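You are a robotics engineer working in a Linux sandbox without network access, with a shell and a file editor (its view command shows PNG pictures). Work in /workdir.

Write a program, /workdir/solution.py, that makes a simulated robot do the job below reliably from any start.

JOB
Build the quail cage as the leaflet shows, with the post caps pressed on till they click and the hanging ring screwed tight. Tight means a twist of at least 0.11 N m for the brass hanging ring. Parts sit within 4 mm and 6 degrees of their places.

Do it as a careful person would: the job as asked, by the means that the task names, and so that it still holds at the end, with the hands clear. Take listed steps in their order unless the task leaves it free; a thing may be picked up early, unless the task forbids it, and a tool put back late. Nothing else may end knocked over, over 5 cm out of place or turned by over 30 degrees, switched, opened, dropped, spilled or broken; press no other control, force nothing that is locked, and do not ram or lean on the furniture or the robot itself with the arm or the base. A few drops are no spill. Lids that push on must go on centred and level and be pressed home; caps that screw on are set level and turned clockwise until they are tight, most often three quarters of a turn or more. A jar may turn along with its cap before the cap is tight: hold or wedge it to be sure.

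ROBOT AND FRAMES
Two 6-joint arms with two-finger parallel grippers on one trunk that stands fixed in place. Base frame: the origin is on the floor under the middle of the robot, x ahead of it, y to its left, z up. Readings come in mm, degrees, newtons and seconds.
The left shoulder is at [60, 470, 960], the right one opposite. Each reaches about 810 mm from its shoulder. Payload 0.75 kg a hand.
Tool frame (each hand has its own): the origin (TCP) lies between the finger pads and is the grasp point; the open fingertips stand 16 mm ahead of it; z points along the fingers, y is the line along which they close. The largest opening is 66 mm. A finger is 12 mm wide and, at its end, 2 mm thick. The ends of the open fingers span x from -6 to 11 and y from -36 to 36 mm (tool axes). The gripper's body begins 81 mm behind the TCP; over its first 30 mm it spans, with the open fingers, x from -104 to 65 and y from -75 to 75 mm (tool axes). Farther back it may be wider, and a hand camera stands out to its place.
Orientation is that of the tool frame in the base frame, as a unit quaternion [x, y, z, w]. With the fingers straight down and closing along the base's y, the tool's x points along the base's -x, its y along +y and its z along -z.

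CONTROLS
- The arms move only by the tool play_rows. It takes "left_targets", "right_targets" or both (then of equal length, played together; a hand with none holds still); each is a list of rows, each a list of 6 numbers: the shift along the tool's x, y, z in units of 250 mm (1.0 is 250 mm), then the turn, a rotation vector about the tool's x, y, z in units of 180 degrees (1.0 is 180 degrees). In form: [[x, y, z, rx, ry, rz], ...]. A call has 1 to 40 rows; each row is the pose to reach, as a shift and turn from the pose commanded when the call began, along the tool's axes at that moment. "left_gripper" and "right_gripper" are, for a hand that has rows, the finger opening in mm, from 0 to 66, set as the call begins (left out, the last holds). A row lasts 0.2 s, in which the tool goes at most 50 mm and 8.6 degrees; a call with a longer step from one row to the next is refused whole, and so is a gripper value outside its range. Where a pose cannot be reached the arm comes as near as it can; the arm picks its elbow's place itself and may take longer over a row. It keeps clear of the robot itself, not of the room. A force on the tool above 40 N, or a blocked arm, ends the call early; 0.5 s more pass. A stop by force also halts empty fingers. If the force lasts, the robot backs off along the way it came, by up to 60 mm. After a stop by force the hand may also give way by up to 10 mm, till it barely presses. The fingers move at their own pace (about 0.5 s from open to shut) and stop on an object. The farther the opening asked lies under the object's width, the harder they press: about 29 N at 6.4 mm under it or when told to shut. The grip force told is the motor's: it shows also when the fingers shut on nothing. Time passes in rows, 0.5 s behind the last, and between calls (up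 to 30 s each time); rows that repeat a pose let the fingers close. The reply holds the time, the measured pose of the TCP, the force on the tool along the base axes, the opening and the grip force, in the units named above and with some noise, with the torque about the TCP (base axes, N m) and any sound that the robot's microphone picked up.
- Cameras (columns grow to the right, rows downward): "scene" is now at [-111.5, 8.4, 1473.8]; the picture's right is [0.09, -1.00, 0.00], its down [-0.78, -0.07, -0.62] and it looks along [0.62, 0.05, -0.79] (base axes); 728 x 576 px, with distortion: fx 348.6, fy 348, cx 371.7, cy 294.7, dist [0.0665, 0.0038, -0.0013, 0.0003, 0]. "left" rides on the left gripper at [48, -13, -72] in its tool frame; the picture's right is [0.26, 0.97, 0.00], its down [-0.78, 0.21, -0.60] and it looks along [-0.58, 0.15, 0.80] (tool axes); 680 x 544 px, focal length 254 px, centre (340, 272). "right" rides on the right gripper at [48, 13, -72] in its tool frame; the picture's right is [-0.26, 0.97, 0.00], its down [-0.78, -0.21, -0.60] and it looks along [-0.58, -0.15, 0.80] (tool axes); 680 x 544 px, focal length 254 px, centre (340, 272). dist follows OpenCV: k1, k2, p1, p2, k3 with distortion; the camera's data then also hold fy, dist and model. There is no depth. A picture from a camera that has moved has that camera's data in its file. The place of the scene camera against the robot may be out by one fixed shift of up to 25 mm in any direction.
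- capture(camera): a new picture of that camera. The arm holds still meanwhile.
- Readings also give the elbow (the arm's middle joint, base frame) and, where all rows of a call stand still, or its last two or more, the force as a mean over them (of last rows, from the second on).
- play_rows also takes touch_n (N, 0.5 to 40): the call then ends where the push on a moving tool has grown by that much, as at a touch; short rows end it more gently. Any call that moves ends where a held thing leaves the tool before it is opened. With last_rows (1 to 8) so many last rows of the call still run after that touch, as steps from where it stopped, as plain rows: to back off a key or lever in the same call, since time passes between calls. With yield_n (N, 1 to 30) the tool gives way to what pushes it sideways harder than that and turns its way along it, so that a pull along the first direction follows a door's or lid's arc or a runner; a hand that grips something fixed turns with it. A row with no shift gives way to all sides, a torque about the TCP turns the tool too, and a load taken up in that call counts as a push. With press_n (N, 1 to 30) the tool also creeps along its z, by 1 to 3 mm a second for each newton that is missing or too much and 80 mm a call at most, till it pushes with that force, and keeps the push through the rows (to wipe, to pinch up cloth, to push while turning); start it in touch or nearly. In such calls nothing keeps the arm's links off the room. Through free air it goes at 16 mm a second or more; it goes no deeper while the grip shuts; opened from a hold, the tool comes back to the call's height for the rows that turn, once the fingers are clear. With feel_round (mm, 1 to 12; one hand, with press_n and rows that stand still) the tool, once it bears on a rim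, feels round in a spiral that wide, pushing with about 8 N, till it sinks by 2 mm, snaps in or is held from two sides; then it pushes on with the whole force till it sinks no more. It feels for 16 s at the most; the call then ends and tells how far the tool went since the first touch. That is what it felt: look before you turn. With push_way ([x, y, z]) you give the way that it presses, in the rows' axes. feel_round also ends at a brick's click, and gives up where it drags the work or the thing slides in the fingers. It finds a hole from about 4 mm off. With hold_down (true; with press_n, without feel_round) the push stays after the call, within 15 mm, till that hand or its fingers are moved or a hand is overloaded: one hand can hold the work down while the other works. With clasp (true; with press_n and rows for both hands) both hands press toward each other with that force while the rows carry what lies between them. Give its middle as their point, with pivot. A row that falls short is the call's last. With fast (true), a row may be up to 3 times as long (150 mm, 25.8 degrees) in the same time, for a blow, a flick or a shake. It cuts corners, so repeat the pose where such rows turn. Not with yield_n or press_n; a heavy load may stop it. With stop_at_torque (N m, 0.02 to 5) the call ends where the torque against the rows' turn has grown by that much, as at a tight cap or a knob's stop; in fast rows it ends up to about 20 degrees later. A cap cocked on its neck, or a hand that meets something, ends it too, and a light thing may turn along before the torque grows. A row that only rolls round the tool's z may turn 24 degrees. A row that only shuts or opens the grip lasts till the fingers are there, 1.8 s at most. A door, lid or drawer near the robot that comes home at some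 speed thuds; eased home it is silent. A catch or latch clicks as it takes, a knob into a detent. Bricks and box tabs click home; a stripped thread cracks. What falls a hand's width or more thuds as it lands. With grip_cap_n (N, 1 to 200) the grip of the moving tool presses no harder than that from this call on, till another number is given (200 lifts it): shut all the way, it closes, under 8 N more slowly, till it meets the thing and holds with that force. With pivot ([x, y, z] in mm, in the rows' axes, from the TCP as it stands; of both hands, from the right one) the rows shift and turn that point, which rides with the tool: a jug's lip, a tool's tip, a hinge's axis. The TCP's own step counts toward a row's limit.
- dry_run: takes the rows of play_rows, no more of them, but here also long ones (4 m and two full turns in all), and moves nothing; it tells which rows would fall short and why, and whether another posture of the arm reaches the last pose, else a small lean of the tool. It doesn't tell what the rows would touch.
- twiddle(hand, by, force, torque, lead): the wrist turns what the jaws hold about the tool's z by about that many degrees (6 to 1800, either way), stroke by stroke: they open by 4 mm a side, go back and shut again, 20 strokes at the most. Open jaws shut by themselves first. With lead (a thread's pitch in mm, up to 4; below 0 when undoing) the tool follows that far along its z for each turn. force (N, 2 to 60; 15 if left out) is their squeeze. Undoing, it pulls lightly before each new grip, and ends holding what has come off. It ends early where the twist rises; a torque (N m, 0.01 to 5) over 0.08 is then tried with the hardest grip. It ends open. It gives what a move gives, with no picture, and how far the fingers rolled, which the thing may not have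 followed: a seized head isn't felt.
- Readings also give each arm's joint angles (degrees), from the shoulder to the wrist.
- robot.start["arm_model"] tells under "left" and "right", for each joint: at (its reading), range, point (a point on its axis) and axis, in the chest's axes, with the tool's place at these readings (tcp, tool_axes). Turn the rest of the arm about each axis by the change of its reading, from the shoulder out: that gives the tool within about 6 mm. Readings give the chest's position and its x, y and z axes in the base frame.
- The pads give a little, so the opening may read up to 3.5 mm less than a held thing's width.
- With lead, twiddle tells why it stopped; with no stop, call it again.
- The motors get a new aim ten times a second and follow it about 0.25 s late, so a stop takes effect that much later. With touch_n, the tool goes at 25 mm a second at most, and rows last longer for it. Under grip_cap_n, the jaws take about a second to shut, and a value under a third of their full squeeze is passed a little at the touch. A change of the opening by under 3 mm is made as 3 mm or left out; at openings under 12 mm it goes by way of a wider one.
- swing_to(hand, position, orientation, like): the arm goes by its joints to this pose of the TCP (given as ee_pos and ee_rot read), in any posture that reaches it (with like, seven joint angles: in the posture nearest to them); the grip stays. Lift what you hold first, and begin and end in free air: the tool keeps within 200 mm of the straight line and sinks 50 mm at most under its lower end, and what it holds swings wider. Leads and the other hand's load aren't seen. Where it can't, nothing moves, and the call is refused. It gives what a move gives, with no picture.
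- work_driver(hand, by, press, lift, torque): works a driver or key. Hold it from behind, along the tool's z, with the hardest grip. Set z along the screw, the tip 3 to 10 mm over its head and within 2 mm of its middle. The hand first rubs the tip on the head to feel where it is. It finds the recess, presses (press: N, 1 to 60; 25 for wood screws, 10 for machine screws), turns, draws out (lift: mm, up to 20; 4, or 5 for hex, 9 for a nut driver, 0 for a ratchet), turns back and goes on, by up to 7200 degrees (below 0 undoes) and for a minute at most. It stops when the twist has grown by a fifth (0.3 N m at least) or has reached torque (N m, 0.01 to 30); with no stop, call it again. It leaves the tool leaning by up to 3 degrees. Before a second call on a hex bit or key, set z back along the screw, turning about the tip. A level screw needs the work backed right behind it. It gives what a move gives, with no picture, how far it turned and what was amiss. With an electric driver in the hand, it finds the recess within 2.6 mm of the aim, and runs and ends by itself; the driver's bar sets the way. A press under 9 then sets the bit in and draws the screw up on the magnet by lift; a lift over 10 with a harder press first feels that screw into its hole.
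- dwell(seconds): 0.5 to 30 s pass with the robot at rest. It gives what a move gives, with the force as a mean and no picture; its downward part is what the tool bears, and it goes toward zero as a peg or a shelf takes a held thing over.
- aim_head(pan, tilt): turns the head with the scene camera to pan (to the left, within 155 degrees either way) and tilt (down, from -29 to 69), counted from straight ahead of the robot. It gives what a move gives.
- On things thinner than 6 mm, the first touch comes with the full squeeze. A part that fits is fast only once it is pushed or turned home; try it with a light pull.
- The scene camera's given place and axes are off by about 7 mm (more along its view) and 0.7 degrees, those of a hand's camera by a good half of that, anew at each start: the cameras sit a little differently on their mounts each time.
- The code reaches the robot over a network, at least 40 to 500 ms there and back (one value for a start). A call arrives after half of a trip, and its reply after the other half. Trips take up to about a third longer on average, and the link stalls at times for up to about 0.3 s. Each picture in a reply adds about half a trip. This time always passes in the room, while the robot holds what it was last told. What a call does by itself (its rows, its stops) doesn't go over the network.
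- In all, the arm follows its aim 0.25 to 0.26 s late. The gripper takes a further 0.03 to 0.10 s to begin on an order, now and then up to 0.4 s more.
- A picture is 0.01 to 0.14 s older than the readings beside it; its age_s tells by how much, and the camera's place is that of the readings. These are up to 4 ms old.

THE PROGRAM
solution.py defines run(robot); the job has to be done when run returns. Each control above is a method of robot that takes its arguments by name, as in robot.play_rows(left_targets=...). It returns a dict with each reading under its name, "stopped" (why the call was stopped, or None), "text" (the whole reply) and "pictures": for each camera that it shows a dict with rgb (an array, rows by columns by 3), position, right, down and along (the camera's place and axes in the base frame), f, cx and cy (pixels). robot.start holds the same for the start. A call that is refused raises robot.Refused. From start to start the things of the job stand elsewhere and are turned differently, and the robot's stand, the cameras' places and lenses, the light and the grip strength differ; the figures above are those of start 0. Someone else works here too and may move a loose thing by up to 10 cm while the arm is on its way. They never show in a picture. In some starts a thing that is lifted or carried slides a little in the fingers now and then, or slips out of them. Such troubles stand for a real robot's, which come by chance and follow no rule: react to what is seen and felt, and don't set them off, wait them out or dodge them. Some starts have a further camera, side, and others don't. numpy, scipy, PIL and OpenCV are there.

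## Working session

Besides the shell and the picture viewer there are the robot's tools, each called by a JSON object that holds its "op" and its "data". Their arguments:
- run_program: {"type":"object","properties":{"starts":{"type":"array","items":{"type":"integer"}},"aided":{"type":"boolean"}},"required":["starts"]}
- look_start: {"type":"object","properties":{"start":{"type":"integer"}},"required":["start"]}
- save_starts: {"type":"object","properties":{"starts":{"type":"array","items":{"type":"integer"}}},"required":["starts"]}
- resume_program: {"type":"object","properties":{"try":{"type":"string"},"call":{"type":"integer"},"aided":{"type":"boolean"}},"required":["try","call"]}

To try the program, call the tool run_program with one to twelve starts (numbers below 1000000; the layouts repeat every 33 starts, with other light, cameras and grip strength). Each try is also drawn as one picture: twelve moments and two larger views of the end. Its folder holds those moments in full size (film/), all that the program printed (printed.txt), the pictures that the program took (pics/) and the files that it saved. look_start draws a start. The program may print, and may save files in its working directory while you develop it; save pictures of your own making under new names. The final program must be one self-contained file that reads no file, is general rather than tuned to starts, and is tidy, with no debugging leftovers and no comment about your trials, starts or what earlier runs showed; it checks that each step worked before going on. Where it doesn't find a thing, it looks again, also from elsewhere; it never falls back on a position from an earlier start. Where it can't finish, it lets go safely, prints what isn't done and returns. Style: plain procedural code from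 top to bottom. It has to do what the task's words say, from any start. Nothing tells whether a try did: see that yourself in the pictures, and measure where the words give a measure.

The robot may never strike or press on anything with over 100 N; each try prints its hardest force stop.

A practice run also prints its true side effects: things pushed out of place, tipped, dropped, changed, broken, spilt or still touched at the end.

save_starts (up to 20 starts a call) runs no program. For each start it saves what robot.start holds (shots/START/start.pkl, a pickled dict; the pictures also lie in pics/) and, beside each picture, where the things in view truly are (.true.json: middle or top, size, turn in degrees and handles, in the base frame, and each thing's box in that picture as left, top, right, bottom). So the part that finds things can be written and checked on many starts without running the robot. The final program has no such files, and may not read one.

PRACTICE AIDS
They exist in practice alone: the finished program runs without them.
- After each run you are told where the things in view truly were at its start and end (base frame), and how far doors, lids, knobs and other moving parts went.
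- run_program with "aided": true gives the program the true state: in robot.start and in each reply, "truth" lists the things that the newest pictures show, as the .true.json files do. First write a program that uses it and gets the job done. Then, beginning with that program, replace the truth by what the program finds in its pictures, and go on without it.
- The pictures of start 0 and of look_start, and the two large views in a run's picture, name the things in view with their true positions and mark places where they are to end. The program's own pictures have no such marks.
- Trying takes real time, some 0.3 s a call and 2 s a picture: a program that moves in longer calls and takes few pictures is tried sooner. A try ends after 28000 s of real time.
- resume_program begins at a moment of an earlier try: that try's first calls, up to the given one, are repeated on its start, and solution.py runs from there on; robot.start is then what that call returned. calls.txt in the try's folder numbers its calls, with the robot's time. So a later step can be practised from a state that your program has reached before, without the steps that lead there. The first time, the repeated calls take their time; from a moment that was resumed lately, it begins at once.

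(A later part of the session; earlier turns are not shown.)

```bash
cd /workdir && cat src/h_job.py src/z_run.py
```

```text
# ---------------------------------------------------------------- making room

def new_job(name, seats, entry, base="floor", mates=(), keys=((0, 0, 0),), hover=None, drops=(0,),
            play=(0.5, 0.5, 1, 0.5, 0.5, 1), suits=bool, push=5, fasten=None):
    """A part and where it is to go. seats() gives the poses that will do; entry is the height over the seat at
    which it meets its mates, with its points keys; it is carried in at the height hover and may be let go at the
    heights drops; play is how much it may then lie off its seat on the body base. suits(grasp) sifts the grasps,
    push is how far the arm may be driven beyond a part that sticks, and fasten(hand, job, seat) fixes it once it
    has been lowered."""
    return SimpleNamespace(name=name, seats=seats, entry=entry, base=base, mates=list(mates), keys=np.array(keys, float),
                           hover=hover or entry + 18, drops=drops, play=play, suits=suits, push=push, fasten=fasten)


def spun(M, yaws):
    return [M @ flat(0, 0, 0, yaw) for yaw in yaws]


def building_place():
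    """Where both arms reach round the cage: between the racks, at the front edge of the table. The gate goes in
    with the left arm, so on the right half of the table the cage is turned with its front towards that arm."""
    racks, yaw = where("racks"), yaw_of(where("floor"))
    y = np.clip(90.0, racks[1, 3] - 35, racks[1, 3] + 60)
    yaws = [yaw + wrap(square - yaw) for square in ((180, 270) if y < 70 else (0, 90, 180, 270))]
    return flat(racks[0, 3] + 338, y, TABLE + FLOOR, min(yaws, key=lambda square: abs(square - yaw)))


def floor_way():
    """Poses of the floor from where it lies to the building place. It is turned in the middle of the lane."""
    floor, racks = where("floor"), where("racks")
    stops, twist = [floor, W.site], abs(wrap(yaw_of(W.site) - yaw_of(floor)))
    if twist > 8:
        square = yaw_of(floor) - wrap(yaw_of(floor) - yaw_of(W.site), 90)
        ahead = [(480, square), (385, square)] if abs(wrap(square - yaw_of(W.site))) > 1 else [(450, square)]
        ahead = [(x, yaw) for x, yaw in ahead if floor[0, 3] > racks[0, 3] + x + 20]
        if not ahead or abs(wrap(square - yaw_of(W.site))) > 1:
            ahead.append((385, yaw_of(W.site)))
        stops[1:1] = [flat(racks[0, 3] + x, racks[1, 3] + 14, TABLE + FLOOR, yaw) for x, yaw in ahead]
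    way = [floor]
    for a, b in zip(stops, stops[1:]):
        count = int(norm((b - a)[:3, 3]) / 22 + abs(wrap(yaw_of(b) - yaw_of(a))) / 7) + 1
        way += [between(a, b, k / count) for k in range(1, count + 1)]
    return way


def off_the_floor(point, poses):
    """Least distance of a point from the floor at these poses."""
    return min(norm(np.maximum(np.abs(carry(inv(M), point)[:2]) - 105, 0)) for M in poses)


def free_spots(name, hand, near, wanted):
    """A few wanted places on the table with room for the hand, the nearest to the point near first."""
    world, chosen = solids(without=name), []
    spots = carry(where("racks"), [(x, y, 0) for x in range(280, 600, 20) for y in range(-560, 590, 20)])
    spots[:, 2] = TABLE
    needed = np.array([(x, y, 16, 15) for x, y, _ in 34 * spokes(10)]
                      + [(0, 0, 21, 20), (0, 0, 56, 55), (0, 0, 110, 70), (0, 0, 170, 85)])
    for place in sorted(filter(wanted, spots), key=lambda place: norm(place - near)):
        if len(chosen) < 5 and all(norm(place - other) > 45 for other in chosen):
            if gaps(world, needed + [*place, 0]).min() > 0:
                chosen.append(place)
    return chosen


def distance_from(hand, point):
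    return norm((point - SHOULDER[hand])[:2])


def own_side(hand, point, least=90):
    """Whether a point lies beside the cage on the side of this hand."""
    return SENSE[hand] * (W.site[1, 3] - point[1]) > 105 + least and distance_from(hand, point) < 620


def by_the_head(grasp):
    return grasp.pose[2, 2] < -0.5


def handy(name, hand, poses, suits):
    """Those poses of a part at which the hand can take it up well, in a grasp that suits."""
    world, job, costs = solids(without=name), SimpleNamespace(name=name, suits=suits), []
    for M in poses:
        grasps = [grasp for _, _, side, grasp, _ in ways_to_take(job, M) if side == hand]
        costs.append(min((awkwardness(hand, M @ grasp.taken, 35, hand_balls(hand, grasp.wide), world)
                          for grasp in grasps[:8:2]), default=np.inf))
    return [M for M, cost in zip(poses, costs) if cost <= min(costs) + 0.45]


def from_above(grasp):
    return grasp.pose[2, 2] < -0.99


def lay_job(name, hand, near, wanted, suits):
    """Puts a small part on a free spot, so that the hand can take it again in a grasp that suits."""
    rest = pose()
    if name not in WELLS and suits is not from_above:
        rests = spun(LYING[kind(name)], (0, 180) if name == "ring" else ROUND)
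        rest = max(rests, key=lambda M: M[2, :2] @ where(name)[2, :2])
    seats = [flat(*place, yaw) @ rest for place in free_spots(name, hand, near, wanted) for yaw in range(0, 360, 30)]
    return new_job(name, cache(lambda: seats if name in WELLS else handy(name, hand, seats, suits)), 0.0, base=None,
                   hover=35, play=(2, 2, 0.2, 0.2, 0.2, 5))


def side_job(name, hand, suits=by_the_head):
    """Lays a small part on the hand's side, out of the way of the floor."""
    way, least = floor_way(), 240 if name in WELLS else 380
    return lay_job(name, hand, where(name)[:3, 3] * [0.5, 1, 1] + [150, 0, 0], suits=suits, wanted=lambda place: (
        own_side(hand, place, 45 if name in WELLS else 90) and least < distance_from(hand, place) < 570
        and off_the_floor(place, way) > 50))


def middle_job(name, hand):
    """Lays a small part where the hand can take it over from the other one."""
    return lay_job(name, hand, np.array([300, 0, TABLE]), lambda place: distance_from(hand, place) < 650, bool)


def nearer_hand(name):
    return min(HANDS, key=lambda hand: distance_from(hand, where(name)[:3, 3]))


def in_the_way(name):
    point = middle_ball(name, where(name))[0, :3]
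    return (off_the_floor(point, floor_way()[1:]) < min(off_the_floor(point, [where("floor")]) - 3, breadth(name) / 2 + 14)
            or off_the_floor(point, [W.site]) < (50 if name in WELLS else 75))


def clear_away(name, hand=None):
    """Takes a small part out of the floor's way, or to the side of a given hand. One that no hand can get at
    is left for later."""
    hunt([name], W.hints)
    if holder(name) or in_the_way(name) or hand and not own_side(hand, where(name)[:3, 3], 50):
        hands = [hand] if hand else sorted(HANDS, key=lambda side: side != nearer_hand(name))

        def stages():
            jobs = [side_job(name, side) for side in hands]
            seats = [seat for job in jobs for seat in job.seats()]
            jobs[0].seats = lambda: seats
            return [jobs[0], middle_job(name, hands[0])]

        if holder(name) or any(map(plan, stages())):
            deliver(name, stages)


def pinch_floor(way):
    """The hand and grasp on the wood between two wells that take the floor farthest along its way."""
    world, options, wells = solids(without="floor"), [], np.array(list(WELLS.values()))
    for a, b in zip(wells, np.roll(wells, 1, axis=0)):
        across, width = unit((b - a) * [1, 1, 0]), norm((b - a)[:2]) - a[2] - b[2]
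        point, yaw = a * [1, 1, 0] + across * (a[2] + width / 2) - 9 * UP, np.degrees(np.arctan2(*across[1::-1]))
        for grasp in grasps_at([point], (yaw - 90, yaw + 90), range(0, 50, 8), 0, width, 16):
            for hand in HANDS:
                costs, on_tool = [], hand_balls(hand, grasp.wide)
                for M in way:
                    cost = awkwardness(hand, M @ grasp.pose, 10, on_tool, world)
                    if cost == np.inf:
                        break
                    costs.append(cost)
                if len(costs) > 1:
                    options.append((grasp.cost + max(costs) - 4 * len(costs) / len(way), hand, grasp))
    if not options:
        raise Trouble("no grasp moves the floor")
    return min(options, key=lambda option: option[0])[1:]


def floor_is_placed():
    return norm((where("floor") - W.site)[:2, 3]) < 7 and abs(wrap(yaw_of(where("floor")) - yaw_of(W.site))) < 4


def pull_floor(hand, grasp):
    """Draws the pinched floor along its way in short legs, as long as the pinch and the reach allow."""
    world, on_tool = solids(without="floor"), hand_balls(hand, grasp.wide)
    for _ in range(12):
        hold = inv(where("floor")) @ where(hand)
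        slip = yaw_of(hold @ inv(grasp.pose))
        if floor_is_placed() or abs(slip) > 12:
            return
        hold = pose([*hold[:2, 3], grasp.pose[2, 3] - 1.5], turn([0, 0, slip]) @ grasp.pose[:3, :3])
        tools = [M @ hold for M in floor_way()[1:4]]
        costs = [awkwardness(hand, tool, 10, on_tool, world) for tool in tools] + [np.inf]
        tools = tools[:costs.index(np.inf)]
        if not tools:
            return
        drive(hand, [backward(hand, tool) for tool in tools], 0.25, free=False)
        moved = where(hand) @ inv(hold)
        put("floor", None, flat(*moved[:2, 3], TABLE + FLOOR, yaw_of(moved)), [2, 2, 0.2, 0, 0, 3])
        if not spot("floor", [hand], NUDGE * [1, 1, 0, 0, 0, 1.5]):
            return


def draw_floor():
    """Pinches the wood between two wells and draws the floor to the building place."""
    for _ in range(12):
        hunt(["floor"], W.hints)
        if floor_is_placed():
            return
        hand, grasp = pinch_floor(floor_way())
        make_way(hand, [M @ grasp.pose for M in floor_way()])
        travel(hand, reach(hand, where("floor") @ grasp.pose @ pose([0, 0, -BACK])), grasp.wide)
        if spot("floor", [hand], NUDGE):
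            settle(hand, where("floor") @ grasp.pose @ pose([0, 0, -16]), TIPS, 1.5, 3)
            slide(hand, where("floor") @ grasp.pose, 0.2)
            set_fingers(hand, 0)
            if abs(W.arm[hand].opening - grasp.width) < 7:
                pull_floor(hand, grasp)
            set_fingers(hand, grasp.ajar)
            slide(hand, where(hand) @ pose([0, 0, -BACK]))
        if not spot("floor", [hand], 2 * NUDGE):
            lose("floor")
    raise Trouble("the floor does not come to the building place")


# ---------------------------------------------------------------- the steps of the leaflet

CATCH = 3.5  # a cap that is not yet pressed rests this high over the roof
STROKE_END = 160.0
TIGHT = 0.17  # N m, with a margin over the twist that the ring needs


def cup_job(name):
    x, y, _ = WELLS[name]
    return new_job(name, lambda: spun(where("floor") @ pose([x, y, -WELL_DEPTH]), ROUND), WELL_DEPTH,
                   mates=["floor"], hover=WELL_DEPTH + 36)


def post_job(name, corner):
    return new_job(name, lambda: spun(where("floor") @ pose(CORNER * QUARTERS[corner]), range(0, 360, 90)), TENON,
                   mates=["floor"], keys=[(0, 0, -TENON)], hover=TENON + 32, play=(0.3, 0.3, 1, 1, 1, 1.5), push=14)


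def panel_job(name, corners, rest=0.0):
    posts = [W.post_at[corner] for corner in corners]

    def seats():
        a, b = (carry(where(post), [0, 0, POST_TOP]) for post in posts)
        yaw = np.degrees(np.arctan2(*(b - a)[1::-1]))
        return spun(flat(*(a + b)[:2] / 2, where("floor")[2, 3] + rest, yaw), (0, 180))

    return new_job(name, seats, POST_TOP - rest, mates=posts, keys=[(-78, 0, 0), (78, 0, 0)],
                   hover=PEG_TOP - rest + 15, drops=range(0, 70, 8), play=(0.7, 0.7, 2, 0.7, 0.3, 0.5), push=8)


def roof_job():
    posts = [W.post_at[corner] for corner in range(4)]

    def seats():
        floor = where("floor")
        pegs = carry(inv(floor), [carry(where(post), [0, 0, PEG_TOP]) for post in posts])
        twist = np.degrees(np.mean([cross(corner, peg)[2] for corner, peg in zip(QUARTERS, pegs)]) / (2 * CORNER))
        return spun(floor @ flat(*pegs.mean(0)[:2], POST_TOP, twist), range(0, 360, 90))

    return new_job("roof", seats, PEG_TOP - POST_TOP, mates=posts, keys=CORNER * np.array(QUARTERS),
                   play=(0.7, 0.7, 1, 0.3, 0.3, 0.4))


def place(job):
    deliver(job.name, lambda: [job])
    W.placed.append(job.name)


def corner_point(corner):
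    return carry(where("floor"), CORNER * QUARTERS[corner])


def place_post():
    """Puts the nearest post into the free socket that is hardest to reach."""
    name = next(post for post in POSTS if post not in W.placed)
    free = [corner for corner in range(4) if corner not in W.post_at]
    corner = max(free, key=lambda k: distance_from("right", corner_point(k)))
    place(post_job(name, corner))
    W.post_at[corner] = name


SIDES = {"left": (1, 2), "back": (0, 1), "right": (3, 0), "front": (2, 3)}


def place_wall(side):
    """Slides a wall in. The wall that is farthest off in its rack is kept for the side that suits it best."""
    walls = [name for name in PANELS[2:] if name not in W.placed]
    if len(walls) > 1 and not any(map(holder, walls)):
        sides = list(SIDES)[list(SIDES).index(side):3]
        plans = [plan(panel_job(walls[-1], SIDES[other])) for other in sides]
        if np.argmin([choice.cost if choice else np.inf for choice in plans]) == 0:
            walls.reverse()
    place(panel_job(max(walls, key=lambda wall: holder(wall) is not None), SIDES[side]))


def cap_job(name, corner):
    """Sets a cap on its peg, as far as it goes without force."""
    post, rest = W.post_at[corner], POST_TOP + ROOF_PLATE + CATCH
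    return new_job(name, lambda: spun(pose(carry(where(post), [0, 0, rest])), ROUND), PEG_TOP - rest, base=post,
                   mates=[post], hover=PEG_TOP - rest + 21, play=(0.5, 0.5, 1.5, 1, 1, 1), suits=by_the_head)


def presser(name):
    """The hand and grasp that best set the nearly shut fingertips on the cone of a cap."""
    world, options = solids(without=name), []
    for grasp in W.grasps["presser"]:
        tool = pose(where(name)[:3, 3]) @ grasp.pose
        for hand in HANDS:
            q = reach(hand, lifted(tool, 25))
            if q is not None:
                options.append((3 * grasp.cost + strain(q) + np.abs(q - angles(hand)).sum() / 600, hand, grasp, tool))
    for _, hand, grasp, tool in sorted(options, key=lambda option: option[0])[:60]:
        if awkwardness(hand, tool, 25, hand_balls(hand, grasp.width), world) < 1.5:
            return hand, grasp
    raise Trouble(f"no hand gets over the {name}")


def press_cap(job):
    """Presses on a cap, harder and harder, until it clicks. From above it mirrors the wood, so the hand aims by the
    cage."""
    name = job.name
    hand, grasp = presser(name)
    tool = pose(where(name)[:3, 3]) @ grasp.pose
    make_way(hand, [tool, lifted(tool, 25)])
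    travel(hand, reach(hand, lifted(tool, 25)), grasp.width)
    spot("roof", [OTHER[hand], hand], NUDGE / 4)
    tool = pose(where(name)[:3, 3]) @ grasp.pose
    settle(hand, lifted(tool, 8), TIPS, 0.8, 4)
    slide(hand, tool, 0.2, free=False)
    for force in range(6, 61, 6):
        if W.clicks or not press(hand, tool, force) or W.reply[hand + "_force"][2] > 36:
            break
    press(hand, tool, 0)
    slide(hand, lifted(tool, 25), 0.2, grasp.ajar, free=False)
    anchor(hand)
    shaken(1)
    if not W.clicks and not inspect(hand, job, [0.3, 0.3, 2, 0.5, 0.5, 0]):
        lose(name)


def cap_costs(corner):
    """For each hand, how awkward it is to put a cap on at this corner."""
    job, world = cap_job(CAPS[0], corner), solids()
    grasps = grasps_at([(0, 0, 12)], [0], [48], 48, 20.5, 11)
    return {hand: min(9, *(drop_for(hand, grasp, job, seat, world)[0] for grasp in grasps for seat in job.seats()))
            for hand in HANDS}


def place_cap():
    """Puts the handiest cap on the bare peg that most needs one of the hands."""
    costs = {corner: cap_costs(corner) for corner in range(4) if corner not in W.capped}
    corner = max(costs, key=lambda k: abs(costs[k]["left"] - costs[k]["right"]))
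    caps = [cap for cap in CAPS if cap not in W.placed]
    hunt(caps, W.hints)

    def trouble(cap):
        if holder(cap) or W.bodies[cap].parent == W.post_at[corner]:
            return -1
        choice = plan(cap_job(cap, corner))
        return choice.cost if choice else 10 + min(
            costs[corner][hand] + distance_from(hand, where(cap)[:3, 3]) / 100 for hand in HANDS)

    name = min(caps, key=trouble)
    hand = min(HANDS, key=lambda side: costs[corner][side] + distance_from(side, where(name)[:3, 3]) / 100)
    for _ in range(3):
        if not W.clicks:
            deliver(name, lambda: [cap_job(name, corner), side_job(name, hand), middle_job(name, hand)])
        if not W.clicks:
            press_cap(cap_job(name, corner))
    if not W.clicks:
        print(f"Not done: the {name} was pressed on, but no click was heard")
    W.placed.append(name)
    W.capped.append(corner)
    W.clicks = 0


def roll_to(hand, angle, step, **options):
    """Rolls the tool about its own axis alone; angle is the wrist's, counted clockwise from above."""
    aim = W.arm[hand].aim
    last = np.r_[aim[:5], SENSE[hand] * angle]
    count = int(abs(last[5] - aim[5]) / step) + 1
    return play(hand, [aim + (last - aim) * k / count for k in range(1, count + 1)] + [last], at_once=40, **options)


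def wrist_angle(hand):
    return SENSE[hand] * W.arm[hand].q[5]


def twist_stops(hand):
    """Turns the held ring up to the end of the stroke. True if it resists there twice within a small turn."""
    stops = []
    while len(stops) < 6 and not roll_to(hand, STROKE_END, 5 if not stops else 4, stop_at_torque=TIGHT):
        if "torque" not in W.reply["stopped"]:
            raise Trouble("the hand is overloaded at the ring")
        if stops and wrist_angle(hand) - stops[-1] < 15:
            return True
        stops.append(wrist_angle(hand))
    return False


def screw_on(hand, job, seat):
    """Turns a ring that has found its stud clockwise, half a turn a stroke, until it is tight."""
    arm, rest = W.arm[hand], height_over("ring", seat)
    if rest > job.entry - 3:
        return False
    make_way(hand, spun(where(hand), range(0, 360, 45)))
    slide(hand, tool_for(hand, lifted(seat, max(rest, 2) - 3)), 0.2, free=False)
    for _ in range(14):
        if twist_stops(hand):
            W.fastened.append("ring")
            return True
        set_fingers(hand, 52)
        roll_to(hand, STROKE_END - 180, 8)
        set_fingers(hand, 0)
        check_grip(hand)
    return False


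def ring_job(hand):
    """Where the arm cannot stand straight over the stud, the ring is set on leaning as little as it can."""
    def stud(lean):
        top = carry(where("roof"), KNOB_TOP * UP)
        return pose(top, turn(lean * unit(cross(UP, SHOULDER[hand] - top))))

    entry = STUD_TOP - KNOB_TOP
    upside_down = pose([0, 0, 19], pointing(0, 0))
    lean = next((lean for lean in np.arange(0, 6, 0.5)
                 if reach(hand, lifted(stud(lean), entry + 15) @ upside_down) is not None), 6)
    return new_job("ring", lambda: spun(stud(lean), ROUND), entry, base="roof", mates=["roof"], hover=entry + 12,
                   play=(0.5, 0.5, 2, 1, 1, 5), push=4, fasten=screw_on, suits=from_above)


def place_ring():
    """Stands the ring on the table, takes it from above and screws it on."""
    hand = nearer_hand("roof")
    deliver("ring", lambda: [ring_job(hand), side_job("ring", hand, from_above), side_job("ring", hand),
                             middle_job("ring", hand)])
    W.placed.append("ring")


# ---------------------------------------------------------------- the whole job

def begin(robot):
    start = robot.start
    W.robot, W.x, W.P, W.bodies, W.arm = robot, np.zeros(0), np.zeros((0, 0)), {}, {}
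    W.placed, W.fastened, W.capped, W.post_at, W.rank, W.clicks = [], [], [], {}, 0, 0
    W.pics, W.shares, W.hints, W.rests = [], {}, [], {}
    W.shapes, W.grasps, W.dice = make_shapes(), make_grasps(), np.random.default_rng(0)
    W.gain = {camera: np.ones(3) for camera in HANDS + ("scene",)}
    put("trunk", None, np.eye(4), np.zeros(6))
    put("scene eye", None, camera_pose(start["pictures"]["scene"]), [14, 14, 14, 0.7, 0.7, 0.7])
    for hand in HANDS:
        q = joints_read(hand, start)
        mount = inv(forward(hand, q, False)) @ camera_pose(start["pictures"][hand])
        W.arm[hand] = SimpleNamespace(
            q=q, aim=q, way=np.zeros(6, int), lag=LAG.copy(), local_lag=0 * LAG, anchored=False, held=None, grasp=None,
            home=None, opening=start[hand + "_opening"], mount=mount, lens=lens_of(hand, start["pictures"][hand]),
            offset=new_block(JOINT_OFFSET), play=new_block(JOINT_PLAY))
        put(hand + " base", None, pose(SHOULDER[hand]), [4.5, 4.5, 4, 0.35, 0.35, 0])
        put(hand + " eye", hand, mount, [4.5, 4.5, 5.5, 0.35, 0.35, 0.35])
    for hand in HANDS:
        fit(develop(hand, start["pictures"][hand]), hand)
        W.arm[hand].lens.hidden = finger_mask(W.arm[hand].lens)


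def survey():
    """Finds all parts, and with them the errors of the arms."""
    for hand in HANDS:
        anchor(hand)
        rise = line(hand, where(hand), lifted(where(hand), 1040 - where(hand)[2, 3]))
        if rise and where(hand)[2, 3] < 1020:
            drive(hand, rise)
        park(hand)
    pic = develop("scene", capture("scene"))
    if not find_racks(pic):
        raise Trouble("the racks are not found")
    for name in ("roof", "floor"):
        discover(pic, [name])
    hunt(PARTS, [place for name in ("cap", "dish", "blue") for place in blobs(pic, name)], first=HANDS * 3)
    W.site = building_place()


def make_room():
    """Clears the floor's way. Each arm gets a cap, and the ring goes to the arm that can stand over the roof."""
    hands = {"ring": min(HANDS, key=lambda hand: distance_from(hand, W.site[:3, 3]))}
    for hand in HANDS:
        hands[min((cap for cap in CAPS if cap not in hands), key=lambda cap: distance_from(hand, where(cap)[:3, 3]))] = hand
    for name in sorted(SMALL, key=lambda name: (name in hands, name not in WELLS)):
        attempt(clear_away, name, hands.get(name))


def recover():
    """Frees the hands after a step that did not work."""
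    for hand in HANDS:
        arm = W.arm[hand]
        if arm.held and arm.opening < 2:
            name, arm.held = arm.held, None
            W.hints, W.bodies[name].present = [where(name)[:3, 3]], False
            W.bodies[name].parent = None
        if not arm.held and arm.opening < 60:
            set_fingers(hand, min(arm.opening + 14, 66))
        if room(hand, angles(hand), tool_balls(hand), solids(without=hand)) < 12:
            slide(hand, lifted(where(hand), 25) if arm.held else where(hand) @ pose([0, 0, -30]), free=False)
        if not arm.anchored:
            anchor(hand)


def attempt(step, *arguments):
    """Does a step, with up to three more tries."""
    for _ in range(3):
        try:
            return step(*arguments)
        except Trouble as trouble:
            print("Trying again:", trouble)
            recover()
    return step(*arguments)


def build():
    """The steps of the leaflet, in its order."""
    for name in WELLS:
        if name not in W.placed:
            attempt(place, cup_job(name))
    for _ in range(4 - len(W.post_at)):
        attempt(place_post)
    for side in list(SIDES)[sum(name in W.placed for name in PANELS):3]:
        attempt(place_wall, side)
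    for job in (panel_job("gate", SIDES["front"]), panel_job("door", SIDES["front"], PANEL_HEIGHT["gate"]), roof_job()):
        if job.name not in W.placed:
            attempt(place, job)
    W.clicks = 0
    for _ in range(4 - len(W.capped)):
        attempt(place_cap)
    attempt(place_ring)


def put_back(hand):
    """Sets what a hand still holds down where it was taken from, unless it is already on its way into the cage."""
    arm = W.arm[hand]
    parent, local = arm.home
    if arm.held and gaps(solids(without=hand), middle_ball(arm.held, where(arm.held)))[0] > 0:
        bring(new_job(arm.held, lambda: [where(parent) @ local], 25 if parent else 0, base=parent, hover=45), None)


def withdraw(hand):
    """Lets go of all that a hand holds, and takes it clear of the cage."""
    if W.arm[hand].held:
        with suppress(Trouble):
            recover()
            put_back(hand)
    for _ in range(3):
        with suppress(Trouble):
            if W.arm[hand].held:
                set_fingers(hand, min(W.arm[hand].opening + 13, 66))
                W.bodies[W.arm[hand].held].present, W.arm[hand].held = False, None
            recover()
            return park(hand)
    print(f"Not done: the {hand} hand could not be taken clear")


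def run(robot):
    begin(robot)
    try:
        attempt(survey)
        make_room()
        attempt(draw_floor)
        W.placed.append("floor")
        build()
    except Trouble as trouble:
        print(f"Stopped, as {trouble}. Not done:", ", ".join(name for name in PARTS if name not in W.placed))
    for hand in sorted(HANDS, key=lambda side: not W.arm[side].held):
        withdraw(hand)
```

```bash
cd /workdir && cat src/a_arm.py src/b_parts.py
```

```text
"""Builds the quail cage of the leaflet with two soft arms.

One Kalman filter holds the errors of the arms and cameras and the pose of every part. It is fed with
the parts' edges as found in the pictures. Units: mm, degrees, newtons; a pose is a 4 x 4 matrix.
"""
from contextlib import suppress
from functools import cache
from types import SimpleNamespace

import cv2
import numpy as np

cv2.setNumThreads(1)
inv = np.linalg.inv
norm = np.linalg.norm
W = SimpleNamespace()  # all that is known about the robot and the table; filled in by begin()

# ---------------------------------------------------------------- poses

UP = np.array([0.0, 0.0, 1.0])


def turn(vector):
    """Rotation matrix of a rotation vector in degrees."""
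    return cv2.Rodrigues(np.radians(np.array(vector, float)))[0]


def turn_of(R):
    """Rotation vector, in degrees, of a rotation matrix."""
    skew = np.array([R[2, 1] - R[1, 2], R[0, 2] - R[2, 0], R[1, 0] - R[0, 1]]) / 2
    size, cos = norm(skew), (np.trace(R) - 1) / 2
    if size < 1e-4 and cos < 0:
        return np.degrees(cv2.Rodrigues(np.array(R))[0].ravel())
    return skew * np.degrees(np.arctan2(size, cos)) / max(size, 1e-12)


def pose(place=(0, 0, 0), R=None):
    M = np.eye(4)
    M[:3, 3] = place
    if R is not None:
        M[:3, :3] = R
    return M


def flat(x, y, z, yaw=0.0):
    return pose([x, y, z], turn([0, 0, yaw]))


def yaw_of(M, axis=0):
    return np.degrees(np.arctan2(M[1, axis], M[0, axis]))


def wrap(angle, period=360.0):
    return (angle + period / 2) % period - period / 2


def carry(M, points):
    return np.asarray(points, float) @ M[:3, :3].T + M[:3, 3]


def lifted(M, height):
    return pose([0, 0, height]) @ M


def between(A, B, share):
    return pose(A[:3, 3] + share * (B - A)[:3, 3], turn(share * turn_of(B[:3, :3] @ A[:3, :3].T)) @ A[:3, :3])


def unit(v):
    return v / np.maximum(norm(v, axis=-1, keepdims=True), 1e-9)


def cross(a, b):
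    return a[..., [1, 2, 0]] * b[..., [2, 0, 1]] - a[..., [2, 0, 1]] * b[..., [1, 2, 0]]


def pointing(yaw, tilt, roll=0.0):
    """Tool axes: fingers down, swung up by tilt towards the direction yaw, then rolled."""
    return turn([0, 0, yaw]) @ turn([0, 180 - tilt, 0]) @ turn([0, 0, roll])


# ---------------------------------------------------------------- the arms

HANDS = ("left", "right")
OTHER = {"left": "right", "right": "left"}
SENSE = {"left": -1, "right": 1}  # the arms are mirror images
SHOULDER = {"left": np.array([60.0, 470.0, 960.0]), "right": np.array([60.0, -470.0, 960.0])}
UPPER_ARM, FOREARM, WRIST = np.array([60.0, 0.0, 300.0]), 300.0, 199.8
JOINT_LOW = np.array([-120, -70, 24, -165, 12, -171.0])  # clear of the stops and the singular postures
JOINT_HIGH = np.array([120, 66, 165, 165, 120, 171.0])


def base_of(hand, true):
    """The pose of an arm's shoulder: the true one, or the one that the robot reckons with."""
    return where(hand + " base") if true else pose(SHOULDER[hand])


def links(hand, q, true=True):
    """Tool pose, and a point on each joint's axis with the axis itself."""
    s, base = SENSE[hand], base_of(hand, true)
    shoulder, R = base[:3, 3], base[:3, :3] @ turn([0, 0, s * q[0]])
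    side = R[:, 1]
    elbow = shoulder + R @ turn([0, q[1], 0]) @ UPPER_ARM
    R = R @ turn([0, q[1] + q[2] - 90, 0])
    wrist, along = elbow + FOREARM * R[:, 0], R[:, 0]
    R = R @ turn([s * q[3], 0, 0])
    hinge = R[:, 1]
    R = R @ turn([0, q[4] + 90, 0]) @ turn([0, 0, s * q[5]])
    return (pose(wrist + WRIST * R[:, 2], R), np.array([shoulder, shoulder, elbow, wrist, wrist, wrist]),
            np.array([s * base[:3, 2], side, side, s * along, hinge, s * R[:, 2]]))


def forward(hand, q, true=True):
    return links(hand, q, true)[0]


def backward(hand, M, true=True):
    """Joint angles for a tool pose, with the elbow up and the wrist bent forward; None beyond reach."""
    M = inv(base_of(hand, true)) @ M
    s, w = SENSE[hand], M[:3, 3] - WRIST * M[:3, 2]
    d, upper = norm(w), norm(UPPER_ARM)
    if not 60 < d < upper + FOREARM - 0.1:
        return None
    azimuth, rise = np.degrees([np.arctan2(w[1], w[0]), np.arcsin(w[2] / d)])
    a = np.degrees(np.arccos((upper ** 2 + d * d - FOREARM ** 2) / (2 * upper * d)))
    b = np.degrees(np.arccos((FOREARM ** 2 + d * d - upper ** 2) / (2 * FOREARM * d)))
    lean = 90 - rise - a - np.degrees(np.arctan2(UPPER_ARM[0], UPPER_ARM[2]))
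    R = (turn([0, 0, azimuth]) @ turn([0, b - rise, 0])).T @ M[:3, :3]
    roll, bend, spin = np.degrees([np.arctan2(R[1, 2], -R[2, 2]), np.arccos(np.clip(R[0, 2], -1, 1)),
                                   np.arctan2(R[0, 1], -R[0, 0])])
    return np.array([s * azimuth, lean, b - rise + 90 - lean, s * roll, bend, s * spin])


def weight_on(hand, q):
    """Torque of the arm's own weight about each joint, in N m."""
    tool, points, axes = links(hand, q, False)
    middles = np.array([0.3 * points[1] + 0.7 * points[2], 0.4 * points[2] + 0.6 * points[3],
                        carry(tool, [-8, 0, -105])])
    pulls = np.array([[1, 1, 1], [1, 1, 1], [0, 1, 1], [0, 0, 1], [0, 0, 1], [0, 0, 1]]) * [7.8, 7.3, 7.1]
    return (cross(pulls @ middles - pulls.sum(1)[:, None] * points, -UP) * axes).sum(1) / 1000


def twists(points, axes):
    """Twists (speed at the origin, spin) of turns by one degree about the given axes, as columns."""
    return np.radians(np.hstack([cross(points, axes), axes])).T


def speeds(twist, point):
    """How a point moves under each column of twist."""
    return twist[:3] + cross(twist[3:].T, np.asarray(point, float)).T


# ---------------------------------------------------------------- shapes of the parts

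TABLE = 733.0
COLOURS = dict(table=(120, 130, 145), walnut=(108, 75, 58), beech=(165, 138, 102),
               rack=(125, 104, 78), brass=(160, 122, 42), wire=(185, 165, 100), red=(145, 52, 55), teal=(48, 108, 120),
               crimson=(120, 52, 68), yellow=(175, 152, 62), blue=(100, 120, 195), white=(190, 197, 208),
               sand=(185, 165, 135), grit=(138, 140, 148), seed=(140, 108, 45),
               hole=(45, 32, 25), paper=(175, 180, 190), metal=(55, 57, 68))
FLOOR, WELL_DEPTH = 30.0, 14.0
WELLS = {"dish": (0.0, 34.0, 28.6), "blue": (36.0, -40.0, 21.6), "yellow": (-36.0, -40.0, 21.6)}  # x, y, radius
CUP_RADIUS = {"dish": 28.0, "blue": 21.0, "yellow": 21.0}
CORNER, TENON, POST_TOP, PEG_TOP = 85.0, 14.0, 140.0, 163.0  # a post's heights count from the top of its tenon
GROOVE = 6.7
PANEL_HEIGHT = {"wall": 139.0, "gate": 46.0, "door": 92.0}
ROOF_PLATE, KNOB_TOP, STUD_TOP = 8.0, 72.0, 84.0
CAP_OUTLINE = [(9.7, 0), (9.7, 13), (10.8, 16.5), (9.3, 22), (0.8, 31.5)]  # radius, height
BARREL, EYE_MIDDLE, EYE, WIRE = (11.8, 14.5), 31.3, 14.0, 2.6
QUARTERS = [np.array([x, y, 0.0]) for x, y in ((1, 1), (-1, 1), (-1, -1), (1, -1))]
POSTS, CAPS = [f"post {k}" for k in range(4)], [f"cap {k}" for k in range(4)]
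PANELS = ["gate", "door", "wall 0", "wall 1", "wall 2"]
SMALL = [*WELLS, "ring", *CAPS]
PARTS = ["floor", "roof", *POSTS, *PANELS, *SMALL]
POST_SLOTS = [flat(395 + 65 * k, -180, 20) for k in range(4)]  # on the racks, whose frame lies on the table
PANEL_SLOTS = [flat(360 + 60 * k, 260, 6, 90) for k in range(5)]


def edge_rows(points, along, out, one, two, colour, beyond=None):
    """Edge samples: place, direction, way out, the two faces' normals, colour inside, colour outside or 0."""
    columns = (points, along, out, one, two, COLOURS[colour], COLOURS[beyond] if beyond else (0, 0, 0))
    return np.hstack([np.broadcast_to(np.asarray(c, float), np.shape(points)) for c in columns])


def spaced(length, step):
    count = max(2, int(length / step))
    return ((np.arange(count) + 0.5) / count - 0.5) * (length - min(2.0, 0.2 * length))


def box_edges(middle, size, colour, step=6.0):
    rows, axes = [], np.eye(3)
    for k in range(3):
        for a, b, _ in QUARTERS:
            one, two = a * axes[k - 1], b * axes[k - 2]
            points = middle + (one + two) * size / 2 + spaced(size[k], step)[:, None] * axes[k]
            rows.append(edge_rows(points, axes[k], one + two, one, two, colour))
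    return np.vstack(rows)


def spokes(count, phase=0.0):
    a = (np.arange(count) + phase) * 2 * np.pi / count
    return np.stack([np.cos(a), np.sin(a), 0 * a], 1)


def circle_edges(middle, radius, colour, beyond, count=24):
    out = spokes(count)
    return edge_rows(middle + radius * out, cross(UP, out), out, UP, -UP, colour, beyond)


def lathe_edges(outline, colour, step=2.5):
    """Edges of a turned body whose outline is given as (radius, height) from the bottom up."""
    outline = np.array([(0, outline[0][1]), *outline, (0, outline[-1][1])], float)
    slopes = unit(np.diff(outline, axis=0))
    rows, out = [], spokes(48)
    for k in range(1, len(outline) - 1):
        rim = spokes(int(np.clip(3 * outline[k, 0], 6, 48)))
        one, two = (dz * rim - dr * UP for dr, dz in slopes[k - 1:k + 1])
        rows.append(edge_rows(outline[k, 0] * rim + outline[k, 1] * UP, cross(UP, rim), one + two, one, two, colour))
    for k in range(1, len(outline) - 2):
        dr, dz = slopes[k]
        one, two = (dz * spokes(48, phase) - dr * UP for phase in (-0.5, 0.5))
        for t in spaced(norm(outline[k + 1] - outline[k]), step):
            r, z = (outline[k] + outline[k + 1]) / 2 + t * slopes[k]
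            rows.append(edge_rows(r * out + z * UP, dr * out + dz * UP, one + two, one, two, colour))
    return np.vstack(rows)


def eye_edges():
    rows, across = [], np.array([0.0, 1.0, 0.0])
    for out in spokes(28)[:, [0, 2, 1]]:
        if out[2] > -0.8:
            normal, one, two = (spokes(16, phase)[:, :2] @ [out, across] for phase in (0, -0.5, 0.5))
            rows.append(edge_rows(EYE_MIDDLE * UP + EYE * out + WIRE * normal, cross(out, across), normal, one, two,
                                  "wire"))
    return np.vstack(rows)


def post_edges():
    """The corners of a post, its ends beside the grooves, and the lips of the grooves."""
    rows, heights = [], np.arange(2.0, POST_TOP, 5)[:, None] * UP
    for out in spokes(4):
        side, ribs = cross(UP, out), np.array([-9.5, -7.5, -5.5, 5.5, 7.5, 9.5])[:, None]
        rows.append(edge_rows(11 * (out + side) + heights, UP, out + side, out, side, "walnut"))
        rows.append(edge_rows(11 * out + ribs * side, side, out - UP, out, -UP, "walnut"))
        rows.append(edge_rows(11 * out + ribs[[0, 1, 4, 5]] * side + POST_TOP * UP, side, out + UP, out, UP, "walnut"))
        rows += [edge_rows(11 * out + GROOVE / 2 * lip + heights[1:-3:2], UP, lip, out, -out, "hole", "walnut")
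                 for lip in (side, -side)]
    return np.vstack(rows)


def shape(boxes=(), lathes=(), marks=(), plain=(), drums=(), hollow=()):
    """A shape from boxes (middle, size, colour), turned bodies (outline, colour) and further edges. Of plain
    boxes and drums no edges are looked for, and hollow boxes can be seen through. The shape's solids are
    rows of middle, half size, roundness, opacity and colour; its hull is a cloud of points on its outside."""
    solids = [[*m, *np.divide(s, 2), 0, opaque, *COLOURS[c]]
              for some, opaque in ((boxes, 1), (plain, 1), (hollow, 0)) for m, s, c in some]
    for outline, colour in [*lathes, *drums]:
        radius, low, high = max(r for r, _ in outline), outline[0][1], outline[-1][1]
        solids.append([0, 0, (low + high) / 2, radius, radius, (high - low) / 2, 1, 1, *COLOURS[colour]])
    rows = [box_edges(np.array(m, float), np.array(s, float), c) for m, s, c in boxes]
    rows += [lathe_edges(*body) for body in lathes] + list(marks)
    unseen = [box_edges(np.array(m, float), np.array(s, float), c) for m, s, c in plain]
    hull = np.vstack(rows + unseen + [lathe_edges(*body) for body in drums])[:, :3]
    return SimpleNamespace(solids=np.array(solids), edges=np.vstack(rows + [np.zeros((0, 21))]), hull=hull)


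def make_shapes():
    shapes = {}
    marks = [circle_edges([x, y, 0], r, "hole", "walnut") for x, y, r in WELLS.values()]
    for corner in QUARTERS:
        for out in spokes(4):
            points = CORNER * corner + 7.1 * out + spaced(12, 3.5)[:, None] * cross(UP, out)
            marks.append(edge_rows(points, cross(UP, out), out, UP, -UP, "hole", "walnut"))
    shapes["floor"] = shape([((0, 0, -FLOOR / 2), (210, 210, FLOOR), "walnut")], marks=marks)
    for name, colour, filling in (("dish", "white", "sand"), ("blue", "blue", "grit"), ("yellow", "yellow", "seed")):
        r = CUP_RADIUS[name]
        rim = [circle_edges(32 * UP, r - 0.4, colour, None, 48), circle_edges(32 * UP, r - 3, filling, colour, 36)]
        collar = [(r + 2, WELL_DEPTH), (r + 2, WELL_DEPTH + 2)]  # hides the edge of the well
        shapes[name] = shape(drums=[([(r, 0), (r, 31.5)], colour), (collar, colour)], marks=rim)
    shapes["post"] = shape(lathes=[([(4.8, POST_TOP), (4.8, PEG_TOP - 3.5), (2.5, PEG_TOP)], "beech")],
                           marks=[post_edges()], plain=[((0, 0, POST_TOP / 2), (22, 22, POST_TOP), "walnut"),
                                                        ((0, 0, -TENON / 2), (13, 13, TENON), "walnut")])
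    for name, colour in (("wall", "beech"), ("gate", "red"), ("door", "teal")):
        h = PANEL_HEIGHT[name]
        shapes[name] = shape([((0, 0, z), (156, 6, 12), colour) for z in (6, h - 6)]
                             + [((x, 0, h / 2), (12, 6, h - 24), colour) for x in (-72, 72)],
                             plain=[((0, 0, h / 2), (132, 3, h - 24), "beech")])
    shapes["roof"] = shape([((0, 0, ROOF_PLATE / 2), (200, 200, ROOF_PLATE), "walnut")],
                           [([(12.5, 48), (12.5, KNOB_TOP)], "walnut"), ([(2.7, KNOB_TOP), (2.7, STUD_TOP)], "brass")],
                           [circle_edges(CORNER * c + ROOF_PLATE * UP, 5.5, "hole", "walnut", 12) for c in QUARTERS],
                           drums=[([(r, ROOF_PLATE), (r, z)], "crimson") for r, z in ((67, 22), (54, 36), (36, 47))])
    shapes["cap"] = shape(lathes=[(CAP_OUTLINE, "brass")])
    shapes["ring"] = shape(lathes=[([(BARREL[0], 0), BARREL], "brass")], marks=[eye_edges()],
                           hollow=[((0, 0, EYE_MIDDLE), (2 * (EYE + WIRE), 2 * WIRE, 2 * (EYE + WIRE)), "brass")])
    blocks = [((slot[0, 3] + x, 260 + y, 20), (6, 18, 28), "rack") for slot in PANEL_SLOTS for x in (-7, 7)
              for y in (-70, 70)]
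    shapes["racks"] = shape([((492.5, -180, 10), (255, 40, 20), "rack")]
                            + [((480, 260 + y, 3), (300, 18, 6), "rack") for y in (-70, 70)], plain=blocks)
    shapes["leaflet"] = shape(plain=[((10, 0, 142), (20, 430, 284), "paper")])
    shapes["trunk"] = shape(plain=[((0, 0, 790), (370, 1200, 100), "metal")]
                            + [((40, y, 870), (200, 170, 140), "metal") for y in (-470, 470)])
    return shapes
```

```bash
cd /workdir && cat src/d_move.py
```

```text
# ---------------------------------------------------------------- driving the joints

LAG = np.array([[0.15, 0.5, 0.72, 0.15, 0.3, 0.1], [-0.15, -0.1, -0.25, -0.15, -0.2, -0.1]])  # going down, going up
LAG_LOAD = np.array([[0, 0.3, 0, 1.0, 1.2, 0], [0, 0.07, 0, 1.0, 1.2, 0]])  # more degrees for each N m
STILL = np.array([0.025, 0.04, 0.04, 0.1, 0.1, 0.15])  # smaller turns of a joint are not tried
GIVE = np.array([0.13, 0.13, 0.13, 0.7, 0.6, 1.5])  # degrees that a joint gives way for each N m from outside
EVERY = np.arange(6)


class Trouble(Exception):
    """A step did not work."""


def joints_read(hand, reply):
    """The joint angles of a reply, sharpened by the finer reading of the tool's place."""
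    q = np.delete(np.array(reply[hand + "_joint angles"], float), 2)
    tool, points, axes = links(hand, q, False)
    J = speeds(twists(points, axes), tool[:3, 3])
    return q + J.T @ np.linalg.solve(J @ J.T + 4 * np.eye(3), reply[hand + "_ee_pos"] - tool[:3, 3])


def order(control, **arguments):
    """Calls a control of the robot and takes in the readings."""
    try:
        W.reply = getattr(W.robot, control)(**arguments)
    except W.robot.Refused as refusal:
        raise Trouble(f"{control} was refused: {refusal}") from refusal
    W.clicks += "snap" in W.reply["text"] or "click" in W.reply["text"]
    for hand in HANDS:
        note_joints(hand, joints_read(hand, W.reply))
        W.arm[hand].opening = W.reply[hand + "_opening"]
    return W.reply


def reach(hand, M):
    """Joint angles for a tool pose, or None if there are none within the limits."""
    q = backward(hand, M)
    return q if q is not None and (q > JOINT_LOW).all() and (q < JOINT_HIGH).all() else None


def lag(hand, q, way):
    """By how much the joints come to rest beside their aim when they last went this way (0 down, 1 up)."""
    arm = W.arm[hand]
    return (arm.lag + arm.local_lag * fading(q, arm.q) + LAG_LOAD * weight_on(hand, q))[way, EVERY]


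def fading(q, before):
    return np.exp(-np.abs(q - before).sum() / 40)


def effort(hand, path):
    """For each leg of a joint path, the share of a row's longest step that it takes."""
    tools = np.array([forward(hand, q, False) for q in path])
    shift = norm(np.diff(tools[:, :3, 3], axis=0), axis=1)
    swing = np.degrees(norm(np.diff(tools[:, :3, :3], axis=0), axis=(1, 2)) / 2 ** 0.5)
    return np.max([shift / 48, swing / 8.3, np.abs(np.diff(path, axis=0)).max(1) / 12], axis=0)


def play(hand, aims, opening=None, at_once=20, **options):
    """Plays joint aims as rows. Returns False if the robot stopped before their end."""
    arm, tools = W.arm[hand], []
    for last, aim, share in zip([arm.aim, *aims], aims, effort(hand, [arm.aim, *aims])):
        count = int(share) + 1
        tools += [last + (aim - last) * k / count for k in range(1, count + 1)]
    if opening is not None:
        options[hand + "_gripper"] = float(opening)
    for start in range(0, len(tools), at_once):
        steps = [inv(forward(hand, arm.aim, False)) @ forward(hand, q, False) for q in tools[start:start + at_once]]
        rows = [[*map(float, M[:3, 3] / 250), *map(float, turn_of(M[:3, :3]) / 180)] for M in steps]
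        reply = order("play_rows", **{hand + "_targets": rows}, **options)
        arm.aim = tools[start + len(steps) - 1]
        if reply["stopped"]:
            arm.aim, arm.anchored = arm.q.copy(), False
            return False
    return True


def drive(hand, path, pace=0.85, opening=None, free=True):
    """Follows a path of true joint angles, aiming ahead by the lag. In free air the lag is learnt."""
    arm, path = W.arm[hand], np.array([angles(hand), *path])
    along = np.r_[0, np.cumsum(effort(hand, path) + 1e-9)]
    count = int(along[-1] / pace + min(2.0, 4 * along[-1])) + 1
    tempo = np.minimum(np.minimum(np.arange(1, count + 1), np.arange(count, 0, -1)), 3)
    marks = along[-1] * np.cumsum(tempo) / tempo.sum()
    before, last, aim, way, aims = arm.q, arm.q, arm.aim, arm.way, []
    for q in np.array([np.interp(marks, along, column) for column in path.T]).T:
        wanted = q - joint_error(hand)
        moving = np.abs(wanted - last) > STILL
        way, last = np.where(moving, wanted > last, way), np.where(moving, wanted, last)
        aim = np.where(moving, wanted - lag(hand, wanted, way), aim)
        aims.append(aim)
    arm.way = way
    if not play(hand, aims + [aim], opening):
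        raise Trouble(f"the {hand} arm was stopped: {W.reply['stopped']}")
    if norm((where(hand) - forward(hand, path[-1]))[:3, 3]) > 25:
        raise Trouble(f"the {hand} arm is held up")
    arm.local_lag *= fading(arm.q, before)
    expected, reached = forward(hand, arm.aim + lag(hand, arm.q, way), False), forward(hand, arm.q, False)
    if free and norm(turn_of(reached[:3, :3] @ expected[:3, :3].T)) > 2:
        arm.anchored = False
    if free and arm.anchored:
        surprise = np.where(last != before, np.clip(arm.q - arm.aim - lag(hand, arm.q, way), -0.5, 0.5), 0)
        arm.lag[way, EVERY] += 0.15 * surprise
        arm.local_lag[way, EVERY] += 0.5 * surprise
        arm.lag, arm.local_lag = np.clip(arm.lag, LAG - 0.8, LAG + 0.8), np.clip(arm.local_lag, -0.7, 0.7)


def anchor(hand):
    """Makes the robot's aim known again; rows count from it."""
    arm = W.arm[hand]
    tool = forward(hand, arm.q, False)
    angle = np.radians(turn_of(tool[:3, :3]))
    quaternion = [*(np.sin(norm(angle) / 2) * unit(angle)), np.cos(norm(angle) / 2)]
    arm.aim, arm.anchored = arm.q.copy(), True
    order("swing_to", hand=hand, position=tool[:3, 3].tolist(), orientation=list(map(float, quaternion)),
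          like=np.insert(arm.q, 2, 0).tolist())


def set_fingers(hand, opening):
    if not play(hand, [W.arm[hand].aim] * 2, opening):
        raise Trouble(f"the {hand} fingers were stopped: {W.reply['stopped']}")


def press(hand, tool, force):
    """Aims so that the fingertips, at the present height over this pose, press straight down with about this force."""
    q = backward(hand, lifted(tool, (where(hand) - tool)[2, 3]))
    q = angles(hand) if q is None else q
    M, points, axes = links(hand, q)
    lever = np.degrees(speeds(twists(points, axes), carry(M, TIPS[0]))[2]) / 1000
    arm = W.arm[hand]
    arm.way = np.where(np.abs(lever) > 0.05, lever < 0, arm.way).astype(int)
    start, aim = arm.aim, q - joint_error(hand) - lag(hand, q, arm.way) - GIVE * lever * force
    return play(hand, [start + (aim - start) * share for share in (0.25, 0.5, 0.75, 1, 1)])


def line(hand, start, end):
    """Joint angles along a straight way of the tool, or None if it leaves the arm's reach."""
    count = int(norm((end - start)[:3, 3]) / 12 + norm(turn_of(end[:3, :3] @ start[:3, :3].T)) / 5) + 1
    path = [backward(hand, between(start, end, k / count)) for k in range(1, count + 1)]
    if any(q is None or (q < JOINT_LOW - 6).any() or (q > JOINT_HIGH + 4).any() for q in path):
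        return None
    return path


def slide(hand, end, pace=0.3, opening=None, free=True):
    path = line(hand, where(hand), end)
    if path is None:
        raise Trouble(f"the {hand} arm does not reach far enough")
    drive(hand, path, pace, opening, free)


def settle(hand, end, points, tolerance, tries=5):
    """Moves the tool to a pose until the points that it carries (tool frame) are level with their places."""
    for _ in range(tries):
        miss = carry(where(hand), points) - carry(end, points)
        if norm(miss * [1, 1, 0.4], axis=1).max() < tolerance:
            return
        slide(hand, end)


# ---------------------------------------------------------------- keeping clear

def gaps(world, balls):
    """Gap between each ball and the nearest solid or the table."""
    offset = balls[:, None, :3] - world.middle
    ball, k = np.nonzero(norm(offset, axis=2) < norm(world.half, axis=1) + balls[:, 3:] + 25)
    local = np.einsum("ni,nij->nj", offset[ball, k], world.axes[k])
    beyond, round_ = np.abs(local) - world.half[k], world.round[k]
    beyond[round_, 0], beyond[round_, 1] = norm(local[round_, :2], axis=1) - world.half[k[round_], 0], -1e3
    least = balls[:, 2] - TABLE
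    np.minimum.at(least, ball, norm(np.maximum(beyond, 0), axis=1) + np.minimum(beyond.max(1), 0))
    return least - balls[:, 3]


def ball_gap(some, others):
    return (norm(some[:, None, :3] - others[:, :3], axis=2) - some[:, 3:] - others[:, 3]).min()


def tool_balls(hand, opening=None, loaded=True):
    """Balls round the hand and what it holds, in the tool's frame."""
    arm = W.arm[hand]
    balls = hand_balls(hand, arm.opening if opening is None else opening)
    if arm.held and loaded:
        points = W.shapes[kind(arm.held)].hull
        points = points[np.unique(np.round(points / 18), axis=0, return_index=True)[1]]
        balls = np.vstack([balls, np.c_[carry(inv(where(hand)) @ where(arm.held), points), np.full(len(points), 3)]])
    return balls


def room(hand, q, on_tool, world, other=None):
    """The arm's least gap to the things and to the other arm's balls. Big balls need more room than small ones."""
    balls = arm_balls(hand, q, on_tool)
    balls[:, 3] *= 1.12
    gap = min(gaps(world, balls).min(), 25.0)
    return gap if other is None else min(gap, ball_gap(balls, other) - 12)


def other_balls(hand):
    other = OTHER[hand]
    return arm_balls(other, angles(other), tool_balls(other))


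def strain(q):
    """Grows as the joints near their limits."""
    return np.square(np.maximum(1 - np.minimum(q - JOINT_LOW, JOINT_HIGH - q) / [20, 20, 30, 60, 30, 45], 0)).sum()


def sweep(hand, corners, upright):
    """A dense joint path through these postures. The tool's axis upright (tool frame) keeps pointing up."""
    path = []
    for a, b in zip(corners, corners[1:]):
        count = int((np.abs(b - a) / [2, 2, 2, 5, 5, 7]).max()) + 1
        for k in range(1, count + 1):
            q = a + (b - a) * k / count
            if upright is not None and k < count:
                tool = forward(hand, q)
                lean = cross(tool[:3, :3] @ upright, UP)
                R = turn(np.degrees(np.arcsin(min(norm(lean), 1))) * unit(lean)) @ tool[:3, :3]
                q = reach(hand, pose(tool[:3, 3] + WRIST * (R[:, 2] - tool[:3, 2]), R))
                if q is None or np.abs(q - (path or [a])[-1]).max() > 25:
                    return None
            path.append(q)
    return path


def detours(hand, q, upright):
    """Postures near q, from which the hand has more room: raised and drawn towards the shoulder."""
    tool = forward(hand, q)
    inward = unit((SHOULDER[hand] - tool[:3, 3]) * [1, 1, 0])
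    found = [reach(hand, pose(up * UP + back * inward) @ tool) for up, back in (
        (50, 0), (50, 40), (110, 0), (110, 50), (130, 25), (180, 40), (180, 110), (260, 130), (20, 100))]
    if upright is None:
        found += [q - [0, rise, 0, 0, 0, 0] for rise in (10, 22, 35) if q[1] - rise > JOINT_LOW[1]]
    return [p for p in found if p is not None]


def route(hand, goal, opening=None, margin=15):
    """A joint path to the goal that keeps the margin from everything, or None."""
    arm, start = W.arm[hand], angles(hand)
    world, other = solids(without=hand), other_balls(hand)
    on_tool = tool_balls(hand, max(arm.opening, opening or 0))
    upright = None
    if arm.held and kind(arm.held) not in ("cap", "ring") and where(arm.held)[2, 2] > 0.9:
        upright = where(arm.held)[:3, 2] @ where(hand)[:3, :3]
    ends = [(forward(hand, q)[:3, 3], min(room(hand, q, on_tool, world, other), 16) - 1) for q in (start, goal)]
    if ends[1][1] < -6:
        return None
    legs = {}

    def clear(a, b):
        key = a.tobytes() + b.tobytes()
        if key not in legs:
            path = sweep(hand, [a, b], upright)
            for k in W.dice.permutation(len(path or ())):
                place = forward(hand, path[k])[:3, 3]
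                needed = min([margin] + [gap + 0.15 * norm(place - end) for end, gap in ends])
                if room(hand, path[k], on_tool, world, other) < needed:
                    path = None
                    break
            legs[key] = path
        return legs[key]

    ways = [[a, b] for a in [start] + detours(hand, start, upright) for b in [goal] + detours(hand, goal, upright)]
    ways.sort(key=lambda way: effort(hand, [start, *way, goal]).sum())
    for way in ways + [[a, (a + b) / 2 + W.dice.normal(size=6) * [20, 15, 15, 25, 20, 25] - [0, 15, 0, 0, 0, 0], b]
                       for a, b in ways]:
        corners = [start, *way, goal]
        if all((q > JOINT_LOW - 6).all() and (q < JOINT_HIGH + 4).all() for q in way) and all(
                clear(a, b) for a, b in zip(corners, corners[1:])):
            return [q for a, b in zip(corners, corners[1:]) for q in clear(a, b)]
    return None


def park(hand):
    """Takes an empty hand out of the way, high up on its own side."""
    goal = reach(hand, pose([330, -SENSE[hand] * 470, 1080], pointing(0, 15)))
    path = route(hand, goal) or route(hand, goal, margin=6)
    if path is None:
        raise Trouble(f"the {hand} arm finds no way back")
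    drive(hand, path)


def make_way(hand, tools):
    """Sends the other arm off if it stands near these tool poses."""
    postures = [q for q in (backward(hand, tool) for tool in tools) if q is not None]
    balls = np.vstack([arm_balls(hand, q, tool_balls(hand, 66)) for q in postures])
    if ball_gap(balls, other_balls(hand)) < 22:
        park(OTHER[hand])


def travel(hand, goal, opening=None):
    """Takes the arm to a posture along a clear way, sending the other arm off if it must."""
    path = route(hand, goal, opening) or route(hand, goal, opening, 10)
    if path is None and not W.arm[OTHER[hand]].held:
        park(OTHER[hand])
        path = route(hand, goal, opening) or route(hand, goal, opening, 10) or route(hand, goal, opening, 5)
    if path is None:
        raise Trouble(f"the {hand} arm finds no clear way")
    drive(hand, path, 0.55 if W.arm[hand].held else 0.85, opening)
    if not W.arm[hand].anchored:
        anchor(hand)
```

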